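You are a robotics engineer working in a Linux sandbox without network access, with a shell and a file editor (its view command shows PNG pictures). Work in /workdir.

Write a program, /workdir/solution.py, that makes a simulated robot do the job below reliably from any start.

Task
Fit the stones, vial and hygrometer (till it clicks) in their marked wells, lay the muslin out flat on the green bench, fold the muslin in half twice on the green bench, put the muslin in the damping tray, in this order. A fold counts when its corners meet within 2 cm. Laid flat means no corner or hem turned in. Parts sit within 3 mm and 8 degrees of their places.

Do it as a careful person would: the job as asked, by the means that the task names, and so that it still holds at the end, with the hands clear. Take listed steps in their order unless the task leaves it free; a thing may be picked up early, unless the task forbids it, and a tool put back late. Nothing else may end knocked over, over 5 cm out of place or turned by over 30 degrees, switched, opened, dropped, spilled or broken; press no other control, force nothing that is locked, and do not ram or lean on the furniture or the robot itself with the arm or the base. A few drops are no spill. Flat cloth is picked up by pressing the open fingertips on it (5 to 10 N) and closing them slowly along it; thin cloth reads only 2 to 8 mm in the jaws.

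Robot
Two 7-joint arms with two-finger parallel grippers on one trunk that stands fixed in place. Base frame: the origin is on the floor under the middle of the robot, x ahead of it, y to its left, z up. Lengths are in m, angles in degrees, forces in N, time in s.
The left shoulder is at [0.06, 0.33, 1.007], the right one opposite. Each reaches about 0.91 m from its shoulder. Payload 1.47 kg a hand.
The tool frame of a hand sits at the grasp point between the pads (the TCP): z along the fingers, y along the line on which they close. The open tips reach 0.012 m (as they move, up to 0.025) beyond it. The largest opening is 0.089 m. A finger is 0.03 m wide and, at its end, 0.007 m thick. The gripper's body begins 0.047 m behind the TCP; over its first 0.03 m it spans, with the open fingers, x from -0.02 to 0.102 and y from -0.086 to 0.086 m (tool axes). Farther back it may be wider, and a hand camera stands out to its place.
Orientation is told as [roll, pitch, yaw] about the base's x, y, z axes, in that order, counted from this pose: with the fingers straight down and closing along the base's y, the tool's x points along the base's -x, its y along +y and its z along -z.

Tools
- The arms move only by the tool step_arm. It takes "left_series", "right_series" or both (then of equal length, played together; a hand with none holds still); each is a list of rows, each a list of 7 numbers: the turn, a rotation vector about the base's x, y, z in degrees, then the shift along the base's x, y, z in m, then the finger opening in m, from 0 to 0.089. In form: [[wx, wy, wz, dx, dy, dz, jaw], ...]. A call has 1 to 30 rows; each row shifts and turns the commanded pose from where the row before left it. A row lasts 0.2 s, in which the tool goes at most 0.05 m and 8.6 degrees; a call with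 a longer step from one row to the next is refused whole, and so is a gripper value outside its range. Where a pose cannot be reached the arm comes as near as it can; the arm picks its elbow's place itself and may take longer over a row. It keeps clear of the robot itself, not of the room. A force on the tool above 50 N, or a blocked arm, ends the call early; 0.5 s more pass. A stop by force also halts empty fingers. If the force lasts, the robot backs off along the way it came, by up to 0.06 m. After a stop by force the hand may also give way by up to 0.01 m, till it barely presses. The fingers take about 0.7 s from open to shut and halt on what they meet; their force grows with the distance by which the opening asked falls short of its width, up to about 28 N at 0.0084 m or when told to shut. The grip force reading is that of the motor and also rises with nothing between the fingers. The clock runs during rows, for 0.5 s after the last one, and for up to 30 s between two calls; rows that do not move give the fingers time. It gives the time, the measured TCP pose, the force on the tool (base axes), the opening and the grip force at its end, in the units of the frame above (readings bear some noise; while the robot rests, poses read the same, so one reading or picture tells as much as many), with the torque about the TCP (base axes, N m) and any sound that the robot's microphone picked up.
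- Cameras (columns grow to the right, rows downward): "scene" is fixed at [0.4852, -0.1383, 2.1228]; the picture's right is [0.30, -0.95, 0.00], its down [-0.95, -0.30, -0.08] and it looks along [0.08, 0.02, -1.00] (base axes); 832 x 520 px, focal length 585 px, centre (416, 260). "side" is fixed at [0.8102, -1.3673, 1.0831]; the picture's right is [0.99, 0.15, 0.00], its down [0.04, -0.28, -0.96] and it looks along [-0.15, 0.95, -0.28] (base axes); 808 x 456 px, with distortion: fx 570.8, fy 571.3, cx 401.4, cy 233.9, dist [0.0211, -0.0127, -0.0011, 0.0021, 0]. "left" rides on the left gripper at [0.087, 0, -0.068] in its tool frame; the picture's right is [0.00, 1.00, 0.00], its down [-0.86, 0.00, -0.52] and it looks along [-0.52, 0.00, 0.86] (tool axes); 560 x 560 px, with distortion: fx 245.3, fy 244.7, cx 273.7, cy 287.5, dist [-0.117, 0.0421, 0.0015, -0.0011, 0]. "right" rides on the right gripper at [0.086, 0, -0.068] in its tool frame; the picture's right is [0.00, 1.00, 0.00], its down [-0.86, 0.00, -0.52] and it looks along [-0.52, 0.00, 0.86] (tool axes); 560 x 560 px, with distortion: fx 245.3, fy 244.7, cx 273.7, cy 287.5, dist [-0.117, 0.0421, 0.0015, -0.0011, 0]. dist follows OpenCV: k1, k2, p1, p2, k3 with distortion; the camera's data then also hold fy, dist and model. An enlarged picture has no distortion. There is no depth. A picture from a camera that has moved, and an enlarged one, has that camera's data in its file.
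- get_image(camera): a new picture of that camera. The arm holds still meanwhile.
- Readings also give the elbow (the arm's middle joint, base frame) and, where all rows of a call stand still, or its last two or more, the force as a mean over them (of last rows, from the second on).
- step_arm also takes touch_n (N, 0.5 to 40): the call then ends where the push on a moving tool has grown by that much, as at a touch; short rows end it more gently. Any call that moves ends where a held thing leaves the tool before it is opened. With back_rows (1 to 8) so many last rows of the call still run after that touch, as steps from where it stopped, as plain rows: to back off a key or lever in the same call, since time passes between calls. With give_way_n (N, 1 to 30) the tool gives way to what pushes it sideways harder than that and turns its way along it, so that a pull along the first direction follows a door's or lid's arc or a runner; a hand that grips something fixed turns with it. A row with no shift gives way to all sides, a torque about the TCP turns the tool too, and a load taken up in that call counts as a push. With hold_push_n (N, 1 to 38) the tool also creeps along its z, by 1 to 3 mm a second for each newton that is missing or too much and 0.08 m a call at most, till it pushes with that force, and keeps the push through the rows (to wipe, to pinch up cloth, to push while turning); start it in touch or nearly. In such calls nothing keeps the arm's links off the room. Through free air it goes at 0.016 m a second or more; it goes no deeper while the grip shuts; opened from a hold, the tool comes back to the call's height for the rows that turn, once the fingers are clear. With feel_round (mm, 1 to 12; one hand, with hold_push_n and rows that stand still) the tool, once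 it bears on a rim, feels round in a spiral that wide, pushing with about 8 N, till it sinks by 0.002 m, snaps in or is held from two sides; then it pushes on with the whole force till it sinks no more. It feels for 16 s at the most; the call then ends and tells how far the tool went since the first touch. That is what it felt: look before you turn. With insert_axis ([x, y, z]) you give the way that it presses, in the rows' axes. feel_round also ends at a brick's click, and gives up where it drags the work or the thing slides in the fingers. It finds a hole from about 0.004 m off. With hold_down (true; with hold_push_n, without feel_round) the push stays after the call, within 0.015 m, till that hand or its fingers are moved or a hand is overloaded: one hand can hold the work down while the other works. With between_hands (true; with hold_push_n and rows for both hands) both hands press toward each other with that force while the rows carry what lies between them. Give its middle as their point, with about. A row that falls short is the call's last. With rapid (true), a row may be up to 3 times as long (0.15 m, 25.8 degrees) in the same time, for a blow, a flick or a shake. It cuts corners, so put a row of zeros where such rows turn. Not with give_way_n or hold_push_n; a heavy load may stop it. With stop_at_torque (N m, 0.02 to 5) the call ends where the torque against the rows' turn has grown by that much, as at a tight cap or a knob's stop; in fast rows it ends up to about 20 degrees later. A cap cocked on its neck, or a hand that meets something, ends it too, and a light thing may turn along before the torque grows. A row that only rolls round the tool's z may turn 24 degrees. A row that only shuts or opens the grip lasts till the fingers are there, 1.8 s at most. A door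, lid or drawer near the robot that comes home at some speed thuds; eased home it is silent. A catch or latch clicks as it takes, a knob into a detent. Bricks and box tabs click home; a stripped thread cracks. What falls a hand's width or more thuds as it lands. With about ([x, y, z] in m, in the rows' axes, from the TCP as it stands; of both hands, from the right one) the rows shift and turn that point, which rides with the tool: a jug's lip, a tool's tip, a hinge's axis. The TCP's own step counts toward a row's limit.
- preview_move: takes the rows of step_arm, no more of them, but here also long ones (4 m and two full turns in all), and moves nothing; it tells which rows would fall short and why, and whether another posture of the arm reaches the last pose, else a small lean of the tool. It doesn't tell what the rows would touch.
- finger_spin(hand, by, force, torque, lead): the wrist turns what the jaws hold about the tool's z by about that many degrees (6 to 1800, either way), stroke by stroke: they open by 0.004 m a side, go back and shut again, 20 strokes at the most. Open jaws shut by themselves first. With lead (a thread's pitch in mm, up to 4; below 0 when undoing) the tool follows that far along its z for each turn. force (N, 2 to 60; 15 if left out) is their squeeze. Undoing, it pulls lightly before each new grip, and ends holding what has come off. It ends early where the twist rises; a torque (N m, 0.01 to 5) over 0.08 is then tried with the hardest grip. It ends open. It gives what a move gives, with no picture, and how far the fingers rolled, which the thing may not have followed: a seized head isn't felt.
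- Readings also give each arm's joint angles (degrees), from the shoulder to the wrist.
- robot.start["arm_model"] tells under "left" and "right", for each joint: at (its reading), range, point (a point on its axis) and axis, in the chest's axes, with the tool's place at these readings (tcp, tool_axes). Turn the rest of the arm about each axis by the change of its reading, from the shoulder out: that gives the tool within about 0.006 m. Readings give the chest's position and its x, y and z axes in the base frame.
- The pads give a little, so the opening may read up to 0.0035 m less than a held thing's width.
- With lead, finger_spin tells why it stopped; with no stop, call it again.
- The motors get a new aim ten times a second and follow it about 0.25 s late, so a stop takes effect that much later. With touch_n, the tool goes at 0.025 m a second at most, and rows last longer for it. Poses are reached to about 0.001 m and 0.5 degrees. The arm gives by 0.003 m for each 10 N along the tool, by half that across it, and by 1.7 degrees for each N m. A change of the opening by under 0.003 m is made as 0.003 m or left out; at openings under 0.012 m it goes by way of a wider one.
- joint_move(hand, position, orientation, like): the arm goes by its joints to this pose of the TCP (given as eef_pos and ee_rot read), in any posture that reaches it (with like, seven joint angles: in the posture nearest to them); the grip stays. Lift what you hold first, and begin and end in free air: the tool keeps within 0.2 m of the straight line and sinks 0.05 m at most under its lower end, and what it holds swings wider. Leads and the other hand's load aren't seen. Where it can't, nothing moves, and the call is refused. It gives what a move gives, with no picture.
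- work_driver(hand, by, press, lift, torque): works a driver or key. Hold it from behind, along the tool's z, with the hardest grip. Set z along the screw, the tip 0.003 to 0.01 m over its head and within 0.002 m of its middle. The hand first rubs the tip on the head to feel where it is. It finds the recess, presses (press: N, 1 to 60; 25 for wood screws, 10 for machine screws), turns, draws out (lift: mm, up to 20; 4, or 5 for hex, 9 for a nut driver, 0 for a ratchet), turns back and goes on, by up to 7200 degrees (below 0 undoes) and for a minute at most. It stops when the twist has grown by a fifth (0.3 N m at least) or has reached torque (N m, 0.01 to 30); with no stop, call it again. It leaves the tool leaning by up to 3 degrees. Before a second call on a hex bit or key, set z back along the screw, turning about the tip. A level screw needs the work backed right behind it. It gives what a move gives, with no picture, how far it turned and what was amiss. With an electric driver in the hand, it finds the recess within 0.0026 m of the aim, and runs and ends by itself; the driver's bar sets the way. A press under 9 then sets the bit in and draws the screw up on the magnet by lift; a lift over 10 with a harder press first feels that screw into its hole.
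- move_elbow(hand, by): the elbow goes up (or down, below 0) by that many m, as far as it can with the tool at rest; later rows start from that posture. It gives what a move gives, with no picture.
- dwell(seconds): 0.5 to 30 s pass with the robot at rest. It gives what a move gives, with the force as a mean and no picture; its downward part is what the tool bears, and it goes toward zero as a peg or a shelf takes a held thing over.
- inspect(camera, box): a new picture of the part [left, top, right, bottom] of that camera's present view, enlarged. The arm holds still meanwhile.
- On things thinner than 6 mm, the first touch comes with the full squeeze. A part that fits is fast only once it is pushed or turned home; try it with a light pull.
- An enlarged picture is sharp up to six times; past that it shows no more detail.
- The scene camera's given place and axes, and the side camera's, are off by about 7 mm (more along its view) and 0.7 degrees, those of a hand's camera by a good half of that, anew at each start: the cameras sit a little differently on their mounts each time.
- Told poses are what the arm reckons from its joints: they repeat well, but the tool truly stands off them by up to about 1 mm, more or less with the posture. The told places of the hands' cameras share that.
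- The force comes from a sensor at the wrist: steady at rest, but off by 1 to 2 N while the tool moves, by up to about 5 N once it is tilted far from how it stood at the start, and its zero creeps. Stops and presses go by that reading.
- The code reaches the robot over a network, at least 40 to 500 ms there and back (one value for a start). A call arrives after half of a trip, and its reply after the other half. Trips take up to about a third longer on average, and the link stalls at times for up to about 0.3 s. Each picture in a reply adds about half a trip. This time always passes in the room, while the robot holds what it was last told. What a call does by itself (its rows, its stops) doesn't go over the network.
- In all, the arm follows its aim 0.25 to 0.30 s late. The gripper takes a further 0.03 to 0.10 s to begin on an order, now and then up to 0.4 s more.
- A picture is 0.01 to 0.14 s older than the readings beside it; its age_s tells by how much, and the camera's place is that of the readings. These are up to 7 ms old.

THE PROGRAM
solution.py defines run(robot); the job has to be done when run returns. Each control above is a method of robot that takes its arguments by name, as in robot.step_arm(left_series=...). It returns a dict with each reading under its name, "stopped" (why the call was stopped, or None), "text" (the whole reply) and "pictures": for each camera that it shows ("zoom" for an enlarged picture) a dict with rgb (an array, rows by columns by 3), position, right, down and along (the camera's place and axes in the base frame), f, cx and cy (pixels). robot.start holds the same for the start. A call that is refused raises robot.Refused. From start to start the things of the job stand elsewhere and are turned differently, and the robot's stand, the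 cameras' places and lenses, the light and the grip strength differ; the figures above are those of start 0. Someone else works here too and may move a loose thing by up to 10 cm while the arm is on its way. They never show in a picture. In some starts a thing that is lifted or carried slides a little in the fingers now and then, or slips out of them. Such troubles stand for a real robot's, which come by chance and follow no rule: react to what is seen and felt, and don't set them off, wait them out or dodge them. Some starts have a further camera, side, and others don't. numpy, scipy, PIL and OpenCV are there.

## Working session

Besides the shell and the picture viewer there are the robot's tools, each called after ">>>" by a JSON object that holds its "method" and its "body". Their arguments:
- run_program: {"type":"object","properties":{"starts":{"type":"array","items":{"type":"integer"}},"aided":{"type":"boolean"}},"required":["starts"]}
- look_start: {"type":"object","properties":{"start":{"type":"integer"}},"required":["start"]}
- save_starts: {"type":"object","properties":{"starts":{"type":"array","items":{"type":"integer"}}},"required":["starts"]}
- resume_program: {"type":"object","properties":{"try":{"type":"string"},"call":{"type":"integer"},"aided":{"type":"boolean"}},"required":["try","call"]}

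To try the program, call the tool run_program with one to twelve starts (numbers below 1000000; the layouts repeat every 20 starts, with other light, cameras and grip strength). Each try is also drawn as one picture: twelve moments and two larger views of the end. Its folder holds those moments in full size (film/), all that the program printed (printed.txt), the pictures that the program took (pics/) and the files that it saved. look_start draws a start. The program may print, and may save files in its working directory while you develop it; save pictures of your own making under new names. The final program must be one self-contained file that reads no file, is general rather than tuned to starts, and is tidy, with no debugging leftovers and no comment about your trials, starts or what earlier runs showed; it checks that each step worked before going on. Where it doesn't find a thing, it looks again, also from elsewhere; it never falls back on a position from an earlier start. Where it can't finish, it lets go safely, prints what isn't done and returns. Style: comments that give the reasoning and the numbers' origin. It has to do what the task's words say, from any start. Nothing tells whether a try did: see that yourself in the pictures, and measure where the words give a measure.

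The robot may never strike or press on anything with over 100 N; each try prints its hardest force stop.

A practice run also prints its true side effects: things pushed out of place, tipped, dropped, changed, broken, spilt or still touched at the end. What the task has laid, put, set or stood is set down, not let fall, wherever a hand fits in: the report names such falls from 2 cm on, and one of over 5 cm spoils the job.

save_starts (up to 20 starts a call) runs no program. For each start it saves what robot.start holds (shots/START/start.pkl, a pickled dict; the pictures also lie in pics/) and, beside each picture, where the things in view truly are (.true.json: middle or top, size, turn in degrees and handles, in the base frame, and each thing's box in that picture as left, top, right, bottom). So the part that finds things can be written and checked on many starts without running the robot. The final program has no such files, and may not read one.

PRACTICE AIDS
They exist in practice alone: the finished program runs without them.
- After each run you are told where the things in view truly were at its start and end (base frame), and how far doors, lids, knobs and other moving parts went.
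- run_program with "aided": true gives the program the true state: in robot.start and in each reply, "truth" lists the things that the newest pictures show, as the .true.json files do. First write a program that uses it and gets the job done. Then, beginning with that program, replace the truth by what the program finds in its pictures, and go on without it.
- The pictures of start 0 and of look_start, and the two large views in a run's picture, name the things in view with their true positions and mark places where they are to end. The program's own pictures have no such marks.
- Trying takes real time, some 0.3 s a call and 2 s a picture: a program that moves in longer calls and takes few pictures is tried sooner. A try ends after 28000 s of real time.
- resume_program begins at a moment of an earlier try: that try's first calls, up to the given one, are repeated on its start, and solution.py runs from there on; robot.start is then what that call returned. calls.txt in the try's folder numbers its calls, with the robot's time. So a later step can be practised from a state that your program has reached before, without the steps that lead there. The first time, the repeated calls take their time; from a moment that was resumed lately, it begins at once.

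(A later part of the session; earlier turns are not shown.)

```bash
cd /workdir && cat src/b_eyes.py src/c_tray.py src/d_parts.py
```

```text
# ---------------------------------------------------------------- cameras

CAMERA_IN_TOOL = np.array([0.087, 0, -0.068])
CAMERA_AXES = np.array([[0, 1, 0], [-0.855, 0, -0.519], [-0.519, 0, 0.855]])     # right, down, along


class View:
    """A hand camera's picture with its place. `mount` corrects the told place: a shift and a
    rotation vector, both in the tool's axes. `white` is the bench's tint in this camera."""

    def __init__(self, picture, tool, mount, white):
        self.picture, self.tool, self.white, self.rgb = picture, tool, white, picture['rgb']
        tool_axes = tool.axes
        self.at = np.array(picture['position'], float) + tool_axes @ mount[:3]
        told = np.array([picture['right'], picture['down'], picture['along']], float)
        self.axes = told @ Rotation.from_rotvec(tool_axes @ mount[3:6]).as_matrix().T
        self.focal = np.array([picture['f'], picture.get('fy') or picture['f']])
        self.centre = np.array([picture['cx'], picture['cy']]) - 0.5    # array indices are pixel middles
        self.dist = np.zeros(5) if picture.get('dist') is None else np.array(picture['dist'], float)

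    def mounted(self, mount):
        return View(self.picture, self.tool, mount, self.white)

    def pixel(self, points):
        c = (np.asarray(points, float) - self.at) @ self.axes.T
        x, y = np.moveaxis(np.clip(c[..., :2] / np.maximum(c[..., 2:], 1e-4), -3, 3), -1, 0)
        k1, k2, p1, p2, k3 = self.dist
        r = x * x + y * y
        g = 1 + r * (k1 + r * (k2 + r * k3))
        return self.centre + self.focal * np.stack([x * g + 2 * p1 * x * y + p2 * (r + 2 * x * x),
                                                    y * g + p1 * (r + 2 * y * y) + 2 * p2 * x * y], -1)

    def holds(self, pixels, margin=1):
        size = np.array(self.rgb.shape[1::-1])
        return np.all((pixels >= margin) & (pixels <= size - 1 - margin), -1)

    def hit(self, pixels, z):
        """Where the pixels' rays meet the level plane at height z."""
        seen = ((np.asarray(pixels, float) - self.centre) / self.focal).reshape(-1, 1, 2)
        ideal = cv2.undistortPointsIter(seen, np.eye(3), self.dist, None, None, (cv2.TERM_CRITERIA_COUNT, 20, 0))
        rays = at_height(ideal.reshape(np.shape(pixels)), 1.0) @ self.axes
        return self.at[:2] + rays[..., :2] * (z - self.at[2]) / rays[..., 2:]

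    def cast(self, points, z):
        """Where points in space appear on the level plane at height z."""
        rays = np.asarray(points, float) - self.at
        return self.at[:2] + rays[..., :2] * (z - self.at[2]) / rays[..., 2:]


class Map:
    """A square of the bench as seen from straight above: columns along x, rows along y."""

    def __init__(self, centre, half, cell):
        self.origin, self.cell = np.asarray(centre, float)[:2] - half, cell
        self.size = int(round(2 * half / cell))
        steps = np.arange(self.size)
        self.places = self.xy(np.stack(np.meshgrid(steps, steps), -1))

    def xy(self, cells):
        return self.origin + np.asarray(cells, float) * self.cell

    def cells(self, xy):
        return (np.asarray(xy, float) - self.origin) / self.cell

    def draw(self, view, z):
        """The view laid on the plane at height z, and where it has anything to show."""
        pixels = view.pixel(at_height(self.places, z)).astype(np.float32)
        return cv2.remap(view.rgb, pixels[..., 0], pixels[..., 1], cv2.INTER_LINEAR), view.holds(pixels)

    def tints(self, view, z, blur=1.0, shade=1.0):
        """How much warmer and yellower than the bench each place looks, and where that can be
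        told: inside the picture, and at most `shade` darker than the bench (the fingers are black)."""
        image, shown = self.draw(view, z)
        warm, yellow, light = tints(image, blur)
        return warm - view.white[0], yellow - view.white[1], shown & (light > view.white[2] - shade)

    def region(self, polygon):
        mask = np.zeros((self.size, self.size), np.uint8)
        return cv2.fillPoly(mask, [np.round(self.cells(polygon) * 16).astype(np.int32)], 1, shift=4) > 0

    def outlines(self, mask):
        """Outer outlines of the mask's blobs, the largest first."""
        found = cv2.findContours(mask.astype(np.uint8), cv2.RETR_EXTERNAL, cv2.CHAIN_APPROX_NONE)[0]
        return [self.xy(c[:, 0]) for c in sorted(found, key=cv2.contourArea, reverse=True)]


def sample(image, pixels):
    return ndimage.map_coordinates(image, [pixels[..., 1], pixels[..., 0]], order=1, mode='nearest')


def tints(rgb, blur):
    """Logarithms of red over green, of green over blue, and of the brightest of the three. The
    two ratios stay the same in light and shadow; a colour cast only adds a constant to them."""
    red, green, blue = np.moveaxis(np.log(cv2.GaussianBlur(rgb.astype(np.float32), (0, 0), blur) + 4), -1, 0)
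    return red - green, green - blue, np.maximum(np.maximum(red, green), blue)


def area(outline):
    return abs(np.sum(cross(outline, np.roll(outline, -1, 0)))) / 2


def hull(points):
    return cv2.convexHull(np.asarray(points, np.float32))[:, 0].astype(float)


def depth_in(polygon, xy):
    """Distance from the polygon's outline: above zero inside it."""
    return cv2.pointPolygonTest(np.asarray(polygon, np.float32), (float(xy[0]), float(xy[1])), True)


class Eyes:
    """The two hand cameras. Only they are used: no arm hides their view, and their mounts can be measured."""

    def __init__(self, arms):
        self.arms, self.mount, self.white, self.lens = arms, {hand: np.zeros(6) for hand in HANDS}, {}, {}

    def look(self, hand, box=None):
        robot = self.arms.robot
        reply = robot.get_image(camera=hand) if box is None else robot.inspect(camera=hand, box=list(box))
        self.truth = reply.get('truth')  #DEV
        picture = reply['pictures'][hand if box is None else 'zoom']
        if hand not in self.white:
            # Under any colour cast the bench is the one large thing with green above red and blue.
            warm, yellow, light = tints(picture['rgb'], 1.5)
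            green = (warm < -0.07) & (yellow > 0.02) & (light > np.log(50))
            if green.mean() < 0.03:
                raise Failed('the green bench is not in view')
            self.white[hand] = [np.median(values[green]) for values in (warm, yellow, light)]
            self.lens[hand] = picture
        return View(picture, self.arms.pose(hand), self.mount[hand], self.white[hand])

    def zoom(self, hand, point, half):
        """An enlarged picture of what lies within `half` of the point."""
        tool = self.arms.pose(hand)
        told = dict(self.lens[hand], position=tool.p + tool.axes @ CAMERA_IN_TOOL)
        told.update(zip(('right', 'down', 'along'), CAMERA_AXES @ tool.axes.T))
        view = View(told, tool, self.mount[hand], None)
        size = len(view.rgb)
        reach = np.clip(view.focal[0] * half / ((point - view.at) @ view.axes[2]), size / 12, size / 2)
        middle = np.clip(view.pixel(point), reach, size - reach)
        return self.look(hand, [int(v) for v in (*middle - reach, *middle + reach)])

    def pose_to_see(self, hand, camera, target, yaw=None):
        """Pose with the camera at a place, looking 12 degrees off the fingers' direction at the
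        target, which then lies in the middle of what the gripper leaves free of the picture."""
        camera = np.asarray(camera, float)
        yaw = azimuth(hand, camera) + 180 if yaw is None else yaw
        sight, wanted = np.array([-np.sin(np.radians(12)), 0, np.cos(np.radians(12))]), unit(target - camera)
        lean = optimize.least_squares(lambda v: Pose(camera, yaw, v).axes @ sight - wanted, [0.1, 0.1]).x
        pose = Pose(camera, yaw, lean, OPEN)
        return leaned(hand, pose.but(p=camera - pose.axes @ CAMERA_IN_TOOL))

    def mount_by_fingers(self, hand, views):
        """Shifts the camera till the fully open fingers' known outline lies on their dark image."""
        view = views[0].mounted(np.zeros(6))
        axes = view.tool.axes
        grey = ndimage.gaussian_filter(np.mean([v.rgb[..., 1] for v in views], 0), 1.0)
        points, normals = [], []
        for side in (-1, 1):
            y = side * self.arms.width(hand) / 2
            edge = view.tool.p + np.array([[0.015, y + side * 0.006, 0.012], [0.015, y, 0.012],
                                           [-0.015, y, 0.012], [-0.015, y, -0.008]]) @ axes.T
            for a, b, count in zip(edge, edge[1:], (6, 10, 10)):
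                points += [a + t * (b - a) for t in np.linspace(0.2, 0.8, count)]
                normals += [side * left_of(unit(view.pixel(b) - view.pixel(a)))] * count
        points, normals = np.array(points), np.array(normals)

        def cost(shift):
            pixels = view.pixel(points - (shift @ axes.T)[..., None, :])
            near_out, near_in, far_out, far_in = (sample(grey, pixels + k * normals) for k in (1, -1, 3, -3))
            return -np.mean(np.clip((near_out - near_in) / (far_out + far_in + 10), -0.3, 0.3), -1)

        steps = np.linspace(-0.012, 0.012, 25)
        grid = np.stack(np.meshgrid(steps, steps, steps), -1).reshape(-1, 3)
        start = grid[np.argmin(cost(grid))]
        simplex = np.vstack([start, start + 0.0005 * np.eye(3)])
        best = optimize.minimize(cost, start, method='Nelder-Mead', options=dict(initial_simplex=simplex, xatol=2e-5))
        self.mount[hand] = np.r_[best.x, 0, 0, 0]
        print('fingers', hand, (best.x * 1e3).round(1), round(-best.fun, 2))  #DEV


# ---------------------------------------------------------------- the tray

# The tray's own measures, in its frame: u along the row of wells, v from the bay toward the wells.
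TRAY_HALF = np.array([0.12, 0.165])
RIM_Z, STRIP_Z, BAY_Z = 0.76, 0.747, 0.737
WELL_U, WELL_V = (-0.096, -0.052, -0.008, 0.035, 0.088), 0.131     # STONE three times, WATER, METER
WELL_RADIUS = (0.0165, 0.0165, 0.0165, 0.0135, 0.0235)
LABEL_V, LABEL_HALF = 0.098, np.array([0.019, 0.007])
BAY_MIDDLE, BAY_HALF = np.array([0, -0.043]), 0.114
SQUARE = np.array([[-1.0, -1.0], [1, -1], [1, 1], [-1, 1]])


def strip_edges():
    """Points on the edges of the wells, the labels and the strip; normals toward the brighter side."""
    points, normals = [], []

    def line(a, b, count, normal):
        points.extend(np.linspace(a, b, count + 2)[1:-1])
        normals.extend([normal] * count)

    around = toward(np.arange(0, 360, 15))
    for u, radius in zip(WELL_U, WELL_RADIUS):
        points.extend([u, WELL_V] + radius * around)
        normals.extend(around)
        label = [u, LABEL_V] + LABEL_HALF * SQUARE
        for k, count in enumerate((7, 4, 7, 4)):
            line(label[k], label[(k + 1) % 4], count, toward(90 * k - 90))
    u, v = TRAY_HALF
    line([-u, v], [u, v], 24, [0, -1])
    line([-u, 0.095], [-u, v], 8, [1, 0])
    line([u, 0.095], [u, v], 8, [-1, 0])
    return np.array(points), np.array(normals, float)


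STRIP_POINTS, STRIP_NORMALS = strip_edges()


class Tray:
    """The tray's pose. `bleed` is how far bright areas spread over dark ones in the picture."""

    def __init__(self, x, y, yaw, bleed=0.0, z=STRIP_Z):
        self.centre, self.yaw, self.bleed, self.z = np.array([x, y]), yaw, bleed, z
        self.frame = toward(np.array([yaw, yaw + 90]))

    def xy(self, local):
        return self.centre + np.asarray(local, float) @ self.frame

    def well(self, index):
        return self.xy([WELL_U[index], WELL_V])

    def outline(self, margin=0.0):
        return self.xy((TRAY_HALF + margin) * SQUARE)

    def floor_at(self, xy):
        """Height of what a part stands on there."""
        u, v = self.frame @ (xy - self.centre)
        if abs(u) > TRAY_HALF[0] or abs(v) > TRAY_HALF[1]:
            return BENCH_Z
        return BAY_Z if v < BAY_MIDDLE[1] + BAY_HALF else STRIP_Z

    def edges_seen(self, view, span):
        """Searches across each edge of the strip for the steepest rise in red."""
        across = np.linspace(-span, span, 41)
        probes = self.xy(STRIP_POINTS[:, None] + STRIP_NORMALS[:, None] * across[:, None])
        pixels = view.pixel(at_height(probes, self.z))
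        red = sample(ndimage.gaussian_filter(view.rgb[..., 0].astype(float), 0.6), pixels)
        best = ndimage.gaussian_filter1d(red, max(1.0, 0.008 / span), axis=1, order=1).argmax(1)
        rows = np.arange(len(red))
        bright = red[:, -10:].mean(1)
        clear = (bright > 1.15 * red[:, :20].min(1)) & (bright > 0.5 * np.percentile(bright, 90))
        good = clear & (best > 2) & (best < 38) & view.holds(pixels).all(1)
        return np.flatnonzero(good), pixels[rows, best][good]

    def misfit(self, view, edges):
        which, pixels = edges
        local = (view.hit(pixels, self.z) - self.centre) @ self.frame.T
        return np.sum((local - STRIP_POINTS[which]) * STRIP_NORMALS[which], 1) + self.bleed

    def fitted(self, view, free_height=False):
        """This tray moved onto its edges in the view, or None if they aren't there."""
        tray = self
        for span in (0.005, 0.003, 0.002):
            edges = tray.edges_seen(view, span)
            if len(edges[0]) < 40:
                return None
            start = [*tray.centre, tray.yaw, 0.0] + [tray.z] * free_height
            fit = optimize.least_squares(lambda x: Tray(*x).misfit(view, edges), start, loss='cauchy',
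                                         f_scale=span / 5, x_scale=[1e-3, 1e-3, 0.5, 1e-3, 1e-3][:len(start)])
            tray = Tray(*fit.x)
        on_edge = abs(fit.fun) < 0.0007
        print('   fit', len(on_edge), on_edge.mean().round(2), (np.median(abs(fit.fun)) * 1e3).round(2))  #DEV
        return tray if on_edge.sum() >= 40 and on_edge.mean() > 0.7 else None


def spot_tray(view):
    """Searches the whole view for the row of five blue labels on a pale tray. Good to about 3 mm."""
    plan, stencil = Map(view.hit([view.centre[0], 190], STRIP_Z), 0.6, 0.003), Map((0, 0), 0.24, 0.003)
    warm, yellow, shown = plan.tints(view, STRIP_Z, 0.6)
    # Against the bench the tray's tints are +0.20 and -0.11, the labels' about -0.05 and -0.55.
    bluish = (np.clip((-yellow - warm - 0.05) / 0.35, 0, 1) * shown).astype(np.float32)
    pale = (np.clip((warm - 0.06) / 0.08, 0, 1) * shown).astype(np.float32)

    def contrast(feature, inner, outer):
        outer = outer & ~inner
        kernel = (inner / inner.sum() - outer / outer.sum()).astype(np.float32)
        return cv2.filter2D(feature, -1, kernel, borderType=cv2.BORDER_CONSTANT)

    def best_at(yaw):
        tray = Tray(0, 0, yaw)
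        labels = np.any([stencil.region(tray.xy([u, LABEL_V] + (LABEL_HALF - 0.0015) * SQUARE)) for u in WELL_U], 0)
        strip = stencil.region(tray.xy([0, LABEL_V] + [0.12, 0.02] * SQUARE))
        body = stencil.region(tray.outline()) & ~labels
        score = contrast(bluish, labels, strip) + 0.5 * contrast(pale, body, stencil.region(tray.outline(0.03)))
        row, column = np.unravel_index(score.argmax(), score.shape)
        return score.max(), Tray(*plan.xy([column, row]), yaw)

    rough = max(map(best_at, range(0, 360, 6)), key=lambda found: found[0])[1]
    score, tray = max(map(best_at, rough.yaw + np.arange(-4, 4.1)), key=lambda found: found[0])
    print('   spot', round(float(score), 2))  #DEV
    return tray if score > 0.5 else None


def mount_by_tray(views, trays, mount):
    """The camera mount that makes all views agree on one tray. Returns mount, tray and misfit."""
    x = np.r_[mount, trays[0].centre, trays[0].yaw, 0.0]
    for _ in range(2):
        edges = [tray.edges_seen(view, 0.002) for view, tray in zip(views, trays)]

        def misfits(x):
            found = [Tray(*x[6:]).misfit(view.mounted(x[:6]), e) for view, e in zip(views, edges)]
            # A weak pull toward the fingers' estimate holds what the views leave open.
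            return np.concatenate(found + [(x[:6] - mount) * [0.2, 0.2, 0.2, 0.06, 0.06, 0.06]])

        fit = optimize.least_squares(misfits, x, loss='soft_l1', f_scale=0.0003, x_scale=[1e-3] * 8 + [0.1, 1e-3])
        x = fit.x
        views, trays = [view.mounted(x[:6]) for view in views], [Tray(*x[6:])] * len(views)
    return x[:6], trays[0], np.percentile(abs(fit.fun), 70)


# ---------------------------------------------------------------- stones, vial and hygrometer

class Part:
    """A round part. It is found by a coloured cylinder: the stone itself, the vial's cap, the
    hygrometer's brass case. `band` is that cylinder's radius and its lower and upper height.
    The fingertips go down to `grip` above its foot."""

    def __init__(self, name, diameter, height, grip, band, colour, arc=180):
        self.name, self.diameter, self.height, self.grip = name, diameter, height, grip
        self.band, self.colour, self.arc = band, colour, arc

    def sightings(self, view, centre, half, floor):
        """Each blob of the part's colour as (place, misfit), taken to stand upright on the floor."""
        radius, low, high = self.band
        plan = Map(centre, half, half / 250)
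        warm, yellow, shown = plan.tints(view, floor + high, shade=1.7)
        coloured = (self.colour(warm, yellow) & shown).astype(np.uint8)
        shrink = (view.at[2] - floor - high) / (view.at[2] - floor - low)
        found = []
        for outline in plan.outlines(cv2.morphologyEx(coloured, cv2.MORPH_CLOSE, np.ones((5, 5), np.uint8))):
            if not 0.3 < area(hull(outline)) / (np.pi * radius ** 2) < 4:
                continue
            ways = toward(heading(view.at[:2] - outline.mean(0)) + np.linspace(-self.arc, self.arc, 37))
            reach = (outline @ ways.T).max(0)

            def misfit(x):
                foot = view.cast([*x[:2], floor + low], floor + high)
                bleed = x[2] * (self.arc == 180)       # only a whole outline tells how far the colour bleeds
                return np.maximum(ways @ x[:2] + radius, ways @ foot + radius * shrink) + bleed - reach

            fit = optimize.least_squares(misfit, [*outline.mean(0), 0], loss='soft_l1', f_scale=0.0005, x_scale=1e-3)
            found.append((fit.x[:2], np.percentile(abs(fit.fun), 80) + max(abs(fit.x[2]) - 0.001, 0), fit.x[2]))
        return found


# The colour limits lie halfway between the tray's tints and the part's. The hygrometer's thin far
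# rim fades in bright light and the pads mirror its sides, so only the arc facing the camera is used.
STONE = Part('stone', 0.032, 0.024, 0.013, (0.0155, 0, 0.024), lambda w, y: (w > 0.42) & (w > y + 0.2))
VIAL = Part('vial', 0.026, 0.074, 0.034, (0.0095, 0.06, 0.074), lambda w, y: y < -0.3)
HYGROMETER = Part('hygrometer', 0.046, 0.022, 0.011, (0.0225, 0, 0.022),
                  lambda w, y: (y > 0.15) & (w > 0.15) & (w < y + 0.25), arc=60)
```

```bash
cd /workdir && cat src/e_bench.py src/f_fit.py; cat build.sh buildx.sh dev/log.py dev/report.py; ls dev
```

```text
# ---------------------------------------------------------------- the workplace

class Workplace:
    """What all steps share: the arms, the cameras, and where the bench and the tray are."""

    def __init__(self, robot):
        self.arms = Arms(robot)
        self.eyes = Eyes(self.arms)
        self.bench = self.tray = None

    def survey(self):
        """Each camera looks down on its half of the bench from three places."""
        arms, eyes = self.arms, self.eyes
        views = {hand: [eyes.look(hand)] for hand in HANDS}
        arms.go({hand: arms.cmd[hand].but(xy=SHOULDER[hand][:2] + [0.38, 0], z=1.1, jaw=OPEN) for hand in HANDS})
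        for x, y, turn in ((0.42, 0.36, 110), (0.58, 0.33, 180)):
            goals = {}
            for hand, side in zip(HANDS, (1, -1)):
                target = np.array([x, side * y, BENCH_Z])
                goals[hand] = eyes.pose_to_see(hand, target + [0, 0, 0.55], target, 180 + side * (turn - 180))
            arms.go(goals)
            for hand in HANDS:
                views[hand].append(eyes.look(hand))
        plan = Map((0.65, -0.15), 0.9, 0.004)
        green = np.zeros((plan.size, plan.size), bool)
        for hand in HANDS:
            eyes.mount_by_fingers(hand, views[hand])
            views[hand] = [view.mounted(eyes.mount[hand]) for view in views[hand]]
            for view in views[hand]:
                warm, yellow, shown = plan.tints(view, BENCH_Z)
                green |= shown & (abs(warm) < 0.09) & (abs(yellow) < 0.12)
        green = cv2.morphologyEx(green.astype(np.uint8), cv2.MORPH_OPEN, np.ones((7, 7), np.uint8))
        self.bench = hull(plan.outlines(green)[0])
        cv2.imwrite('bench.png', np.hstack([cv2.polylines(plan.draw(v, BENCH_Z)[0], [plan.cells(self.bench).astype(np.int32)], True, (255, 0, 0)) for h in HANDS for v in views[h][1:]])[..., ::-1])  #DEV
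        self.tray = next(filter(None, map(spot_tray, views['right'][::-1] + views['left'][::-1])), None)
        if self.tray is None:
            raise Failed('the tray was not found')

    def view_from(self, hand, camera, target, yaw=None):
        """Takes the camera there, well above everything on the bench, and looks."""
        out, now = at_height(unit(camera[:2] - SHOULDER[hand][:2]), 0), self.arms.cmd[hand]
        for aside in np.arange(0, 0.1, 0.01):
            # The elbow is at its stop when the wrist comes within 0.15 m of the shoulder.
            pose = self.eyes.pose_to_see(hand, camera + aside * out, target, yaw)
            if spare_reach(hand, pose) < 0.47:
                break
        self.arms.go({hand: [now.but(z=max(now.z, min(pose.z, 0.88))), pose]})
        return self.eyes.look(hand)

    def track_tray(self, view):
        """Updates the tray's place from the view. Returns whether it shows the tray."""
        tray = self.tray.fitted(view)
        if tray is None:
            tray = spot_tray(view)
            tray = tray and tray.fitted(view)
        self.tray = tray or self.tray
        return tray is not None

    def tray_views(self):
        """Views of the tray and what lies round it, from one side after another."""
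        for u, v, height in ((0, 0.08, 0.3), (0, -0.12, 0.32), (0.1, 0.1, 0.48), (-0.1, -0.1, 0.48)):
            target = np.array([*self.tray.xy([u, v]), STRIP_Z])
            yaw = self.arms.wrist_yaw('right', target, self.tray.yaw)
            view = self.view_from('right', target + [0, 0, height], target, yaw)
            if self.track_tray(view):
                yield view

    def see_tray(self):
        view = next(self.tray_views(), None)
        if view is None:
            raise Failed('the tray was not found')
        return view

    def calibrate(self):
        """The wells leave half a millimetre of play, so the right camera's mount is measured on
        the strip: from several heights, sides and yaws, which tell its shifts from its tilts."""
        hand = 'right'
        for _ in range(3):
            views, trays = [], []
            middle = np.array([*self.tray.xy([0, 0.12]), STRIP_Z])
            yaw = self.arms.wrist_yaw(hand, middle, self.tray.yaw)
            spin = 1 if yaw - azimuth(hand, middle) < 180 else -1
            for u, v, height, turn in ((0, 0, 0.32, 150), (0, 0, 0.2, 90), (0.08, 0.03, 0.2, 0), (-0.08, 0.03, 0.2, 0)):
                target = middle + [*np.array([u, v]) @ self.tray.frame, 0]
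                view = self.view_from(hand, target + [0, 0, height], target, yaw + spin * turn)
                tray = spot_tray(view)
                tray = tray and tray.fitted(view, free_height=True)
                if tray:
                    views.append(view)
                    trays.append(tray)
            if len(views) >= 3:
                mount, tray, misfit = mount_by_tray(views, trays, self.eyes.mount[hand])
                print('mount', len(views), (mount[:3] * 1e3).round(1), np.degrees(mount[3:]).round(2), round(misfit * 1e3, 2), tray.centre.round(4), round(tray.yaw, 1))  #DEV
                if misfit < 0.0008:
                    self.eyes.mount[hand], self.tray = mount, tray
                    return
            self.see_tray()
        raise Failed('the wells could not be measured')


class Fitter:
    """Puts the parts in their wells with the right hand. The fingers close across the row of
    wells, where no neighbour is in their way. A well's floor is level with the bay's."""

    def __init__(self, place):
        self.place, self.arms, self.eyes = place, place.arms, place.eyes

    def move(self, goals, **options):
        return self.arms.go({'right': goals}, **options)

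    def tell(self, tag, part):  #DEV
        print(part.name, tag, 't', self.arms.reply['time'], 'w', self.arms.width('right'))  #DEV

    def holds(self, part):
        return self.arms.width('right') > part.diameter - 0.008 > self.arms.cmd['right'].jaw

    def find(self, part, well):
        """Where the next such part stands. One in or by this well comes first; earlier wells are done."""
        for view in self.place.tray_views():
            tray = self.place.tray
            for view in (self.eyes.zoom('right', at_height(tray.centre, BAY_Z), 0.19), view):
                found = []
                for floor in (BAY_Z, BENCH_Z):
                    for xy, misfit, bias in part.sightings(view, tray.centre, 0.3, floor):
                        on_bench = tray.floor_at(xy) == BENCH_Z
                        if floor == BAY_Z: print('   seen', part.name, np.round(tray.frame @ (xy - tray.centre), 4), round(misfit * 1e3, 1), round(bias * 1e3, 1))  #DEV
                        done = any(length(xy - tray.well(k)) < 0.012 for k in range(well))
                        near = depth_in(self.place.bench, xy) > 0 and depth_in(tray.outline(), xy) > -0.13
                        if misfit < 0.004 and on_bench == (floor == BENCH_Z) and near and not done:
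                            found.append(xy)
                if found:
                    return min(found, key=lambda xy: length(xy - tray.well(well)))
        raise Failed(f'no upright {part.name} was found')

    def close_look(self, part, xy, floor, limit):
        """The part's place from an enlarged picture, if it stands within the limit of xy."""
        view = self.eyes.zoom('right', at_height(xy, floor + np.mean(part.band[1:])), 0.045)
        seen = part.sightings(view, xy, 0.055, floor)
        print('   near', [((((s[0] - xy) @ toward(self.arms.cmd['right'].yaw + np.array([0, 90])).T) * 1e3).round(1).tolist(), round(float(s[1]) * 1e3, 1), round(float(s[2]) * 1e3, 1)) for s in seen][:2])  #DEV
        return next((s[0] for s in seen if s[1] < 0.004 and length(s[0] - xy) < limit), None)

    def hover(self, part, xy, floor, well):
        jaw = part.diameter + 0.018
        yaw = self.arms.wrist_yaw('right', [xy, self.place.tray.well(well)], self.place.tray.yaw)
        pose = Pose([*xy, max(floor + part.height + 0.012 + tip_length(jaw), 0.8)], yaw, jaw=jaw)
        self.move([pose.but(z=np.clip(self.arms.cmd['right'].z, pose.z, 0.88)), pose])

    def grip(self, part, xy, floor):
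        """Lowers the open fingers round the part and shuts them. Returns whether they hold it."""
        self.arms.settle('right', xy)
        pose = self.arms.cmd['right'].but(z=floor + part.grip + tip_length(part.diameter))
        if self.move(pose, step=0.005, touch_n=4):
            return False
        self.move(pose.but(jaw=part.diameter + 0.004))
        self.move(pose.but(jaw=part.diameter - 0.012), rest=1)
        self.tell('gripped', part)  #DEV
        return self.holds(part)

    def pick(self, part, xy, well):
        """Grips the part. Returns the middle of its foot in the tool's axes, or None if it has gone."""
        arms, floor = self.arms, self.place.tray.floor_at(xy)
        self.hover(part, xy, floor, well)
        xy = self.close_look(part, xy, floor, 0.015)
        if xy is None or not self.grip(part, xy, floor):
            return None
        # The part and later the well are seen from the same side and distance, so that what is
        # left of the camera's error is the same for both.
        xy = self.close_look(part, arms.pose('right').xy, floor, 0.006)
        return None if xy is None else (at_height(xy, floor) - arms.pose('right').p) @ arms.axes('right')

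    def carry(self, xy, foot):
        """Takes the part over xy, low enough that it would stay upright if it slipped."""
        over = self.arms.cmd['right'].but(z=RIM_Z + 0.008 + foot[2])
        return self.move(over, step=0.02) or self.move(over.but(xy=xy), step=0.03)

    def insert(self, part, well, foot):
        """Lowers the held part into the well. Returns whether it sank in."""
        arms, place = self.arms, self.place
        for _ in range(3):
            target = place.tray.well(well)
            if self.carry(target, foot) or not self.holds(part):
                print('LOST', part.name)  #DEV
                return False
            self.tell('over', part)  #DEV
            place.track_tray(self.eyes.look('right'))
            if length(place.tray.well(well) - target) < 0.005:
                break
        over = STRIP_Z + 0.002 + foot[2]
        if self.move(arms.cmd['right'].but(z=over + 0.002), step=0.005, touch_n=4):
            return False
        place.tray = place.tray.fitted(self.eyes.look('right')) or place.tray
        print('   well moved', ((place.tray.well(well) - target) * 1e3).round(1))  #DEV
        # The well has 0.5 mm of play, and the aim is good to about 1 mm. Each miss makes the places
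        # round it less likely. A part that is pressed hard on the rim or dragged over it tips
        # between the pads, so it is lowered slowly and lifted again for each new try.
        places = Map(place.tray.well(well), 0.003, 0.0001).places.reshape(-1, 2)
        chance = np.exp(-(length(places - place.tray.well(well)) / 0.0014) ** 2)
        for _ in range(20):
            self.move(arms.cmd['right'].but(z=over))
            arms.settle('right', places[np.argmax(chance)], foot)
            m0, f0 = np.array(arms.reply['right_moment']), arms.force('right')  #DEV
            if not arms.touch_down('right', over - 0.005, force=2.5, step=0.0005):
                arms.touch_down('right', BAY_Z - 0.004 + foot[2], force=4, step=0.002)
            touched = arms.point('right', foot)
            F = toward(arms.cmd['right'].yaw + np.array([0, 90])).T  #DEV
            self.tell('touch %.4f %s' % (touched[2], ((touched[:2] - place.tray.well(well)) @ F * 1e3).round(1)), part)  #DEV
            print('   lever', (left_of(np.array(arms.reply['right_moment'] - m0)[:2]) @ F).round(3), (arms.force('right') - f0).round(1))  #DEV
            if not self.holds(part) or touched[2] > STRIP_Z + 0.0015:
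                return False
            # A part that has slid down in the fingers meets the floor early, but still below the rim.
            if touched[2] < STRIP_Z - 0.0035:
                return True
            chance *= 1 - 0.8 * np.exp(-(length(places - touched[:2]) / 0.0008) ** 2)
        return False

    def put_back(self, part, xy, foot):
        """A part that has shifted in the fingers rights itself when it is stood in the bay again."""
        if self.holds(part) and not self.carry(xy, foot):
            self.arms.touch_down('right', BAY_Z - 0.01 + foot[2], force=3, step=0.003)

    def let_go(self, part):
        pose = self.arms.pose('right').but(jaw=part.diameter + 0.014)
        self.move(pose, rest=2)
        self.move(pose.but(z=max(pose.z, STRIP_Z + part.height + 0.035)), step=0.02)

    def press_home(self, part, well):
        """Presses on the part with the shut fingertips; their height tells whether it is seated."""
        arms = self.arms
        seated = BAY_Z + part.height + tip_length(0)
        pose = arms.cmd['right'].but(xy=self.place.tray.well(well), z=seated + 0.02, jaw=0)
        self.move([pose.but(z=max(pose.z, arms.cmd['right'].z)), pose], rest=2)
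        arms.touch_down('right', seated - 0.006, force=4, step=0.002)
        self.tell('top %.4f' % (arms.pose('right').z - seated), part)  #DEV
        home = abs(arms.pose('right').z - seated) < 0.003
        if home and part is HYGROMETER:
            for push in (18, 25, 32):
                if 'snap' not in arms.heard:
                    arms.play({'right': [arms.cmd['right']] * 6}, hold_push_n=push)
                    print('push', push, 'snap' in arms.heard)  #DEV
            home = 'snap' in arms.heard
        self.move(pose)
        return home

    def fit(self, part, well):
        place = self.place
        for _ in range(8):
            self.arms.heard = ''
            xy = self.find(part, well)
            foot = self.pick(part, xy, well) if length(xy - place.tray.well(well)) > 0.003 else None
            if length(xy - place.tray.well(well)) <= 0.003 or foot is not None and self.insert(part, well, foot):
                self.let_go(part)
                if self.press_home(part, well):
                    return
                # It lies askew on the well's rim, and is taken out again.
                self.hover(part, place.tray.well(well), STRIP_Z, well)
                self.grip(part, place.tray.well(well), BAY_Z + 0.005)
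                foot = np.array([0, 0, part.grip + tip_length(part.diameter) + 0.003])
            if foot is not None:
                self.put_back(part, place.tray.xy([0, 0.03]), foot)
            self.let_go(part)
            print('RETRY', part.name)  #DEV
        raise Failed(f'the {part.name} would not go into its well')

    def run(self):
        for well, part in enumerate((STONE, STONE, STONE, VIAL, HYGROMETER)):
            self.fit(part, well)
#!/bin/sh
cat dev/log.py src/[a-k]_*.py dev/report.py > solution.py; python -m py_compile solution.py
#!/bin/sh
cat dev/log.py src/[a-j]_*.py dev/report.py dev/x_common.py dev/y_common.py $1 > solution.py; python -m py_compile solution.py
import pickle, builtins
_LOG = open('log.txt', 'w')
def print(*a, **k):
    builtins.print(*a, file=_LOG, flush=True)
def keep(name, obj):
    pickle.dump(obj, open(name + '.pkl', 'wb'))

PLANS, NOTES = [], []
def note(*a):
    NOTES.append(''.join(a))
def report(handler, v, sheet, z=None):
    T = [t for t in handler.eyes.truth or [] if t['name'] == 'muslin']; t = T[0] if T else {}
    tag = ' '.join(NOTES); NOTES.clear(); z = z or CLOTH_Z
    plan = Map(sheet.centre, 0.24, 0.001); im = plan.draw(v, z)[0]
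    C = np.array(t.get('own_corners', np.zeros((0, 3))))
    for p in C: cv2.circle(im, tuple(map(int, plan.cells(v.cast(p, z)))), 3, (0, 0, 255), -1)
    im = np.ascontiguousarray(im[::-1])
    for c in sheet.corners:
        if c.score > 0.1:
            u = plan.cells(c.p).astype(int); cv2.putText(im, '%.1f' % c.score, (int(u[0]) - 12, int(480 - u[1]) - 6), 0, 0.6, (255, 0, 0), 2)
    cv2.putText(im, '%s a%.2f' % (tag, sheet.open), (5, 26), 0, 0.9, (255, 255, 0), 2)
    PLANS.append(cv2.resize(im, (375, 375), interpolation=cv2.INTER_AREA))
    S = PLANS + [PLANS[0] * 0] * (-len(PLANS) % 4)
    cv2.imwrite('plans.png', np.vstack([np.hstack(S[i:i + 4]) for i in range(0, len(S), 4)])[..., ::-1])
    mm = lambda a: (np.asarray(a) * 1e3).round().astype(int).tolist()
    order = np.argsort((np.arctan2(*(sheet.frame - sheet.centre).T[::-1]) + np.pi))
    pairs = mm(sorted(length(a - b) for a, b in itertools.combinations(C, 2))) if len(C) else ''
    print('LOOK', len(PLANS), tag, 't%.0f' % handler.arms.reply['time'], 'a%.2f' % sheet.open, t.get('lies_open'), 'size', mm(sheet.size.ravel()), 'gaps', mm(sheet.gaps[order]), 'dent', mm(sheet.dent), 'true', pairs)
    pic = dict(v.picture); pic.pop('rgb')
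    keep('look%d' % len(PLANS), dict(view=v.__dict__ | dict(tool=v.tool.__dict__, picture=pic), truth=t, outline=sheet.outline, tag=tag))

LAYOUTS = np.array([[0.473, -0.455], [0.417, -0.452], [0.374, -0.443], [0.383, -0.423], [0.398, -0.531], [0.411, -0.387], [0.469, -0.233], [0.39, -0.42], [0.374, -0.465], [0.467, -0.307], [0.421, -0.522], [0.342, -0.477], [0.431, -0.475], [0.435, -0.273], [0.369, -0.479], [0.499, -0.283], [0.413, -0.336], [0.5, -0.389], [0.449, -0.397], [0.474, -0.303]])
def layout(place): return int(np.argmin(length(LAYOUTS - place.tray.centre)))
base.py
callno.py
cam.py
cloth1.py
corn.py
crop.py
curl.py
last.sh
log.py
mock.py
mont.py
pairs.py
parts.py
pinches.py
pk.py
report.py
rows.py
run.py
run2.py
seq.py
sh.py
source.py
stack.py
t1.py
t10.py
t11.py
t12.py
t13.py
t14.py
t15.py
t16.py
t17.py
t18.py
t19.py
t2.py
t20.py
t21.py
t22.py
t3.py
t4.py
t5.py
t6.py
t7.py
t8.py
t9.py
tucks.py
x1.py
x2.py
x3.py
x4.py
x5.py
x6.py
x7.py
x_cloth.py
x_common.py
y1.py
y2.py
y3.py
y4.py
y5.py
y6.py
y_common.py
```

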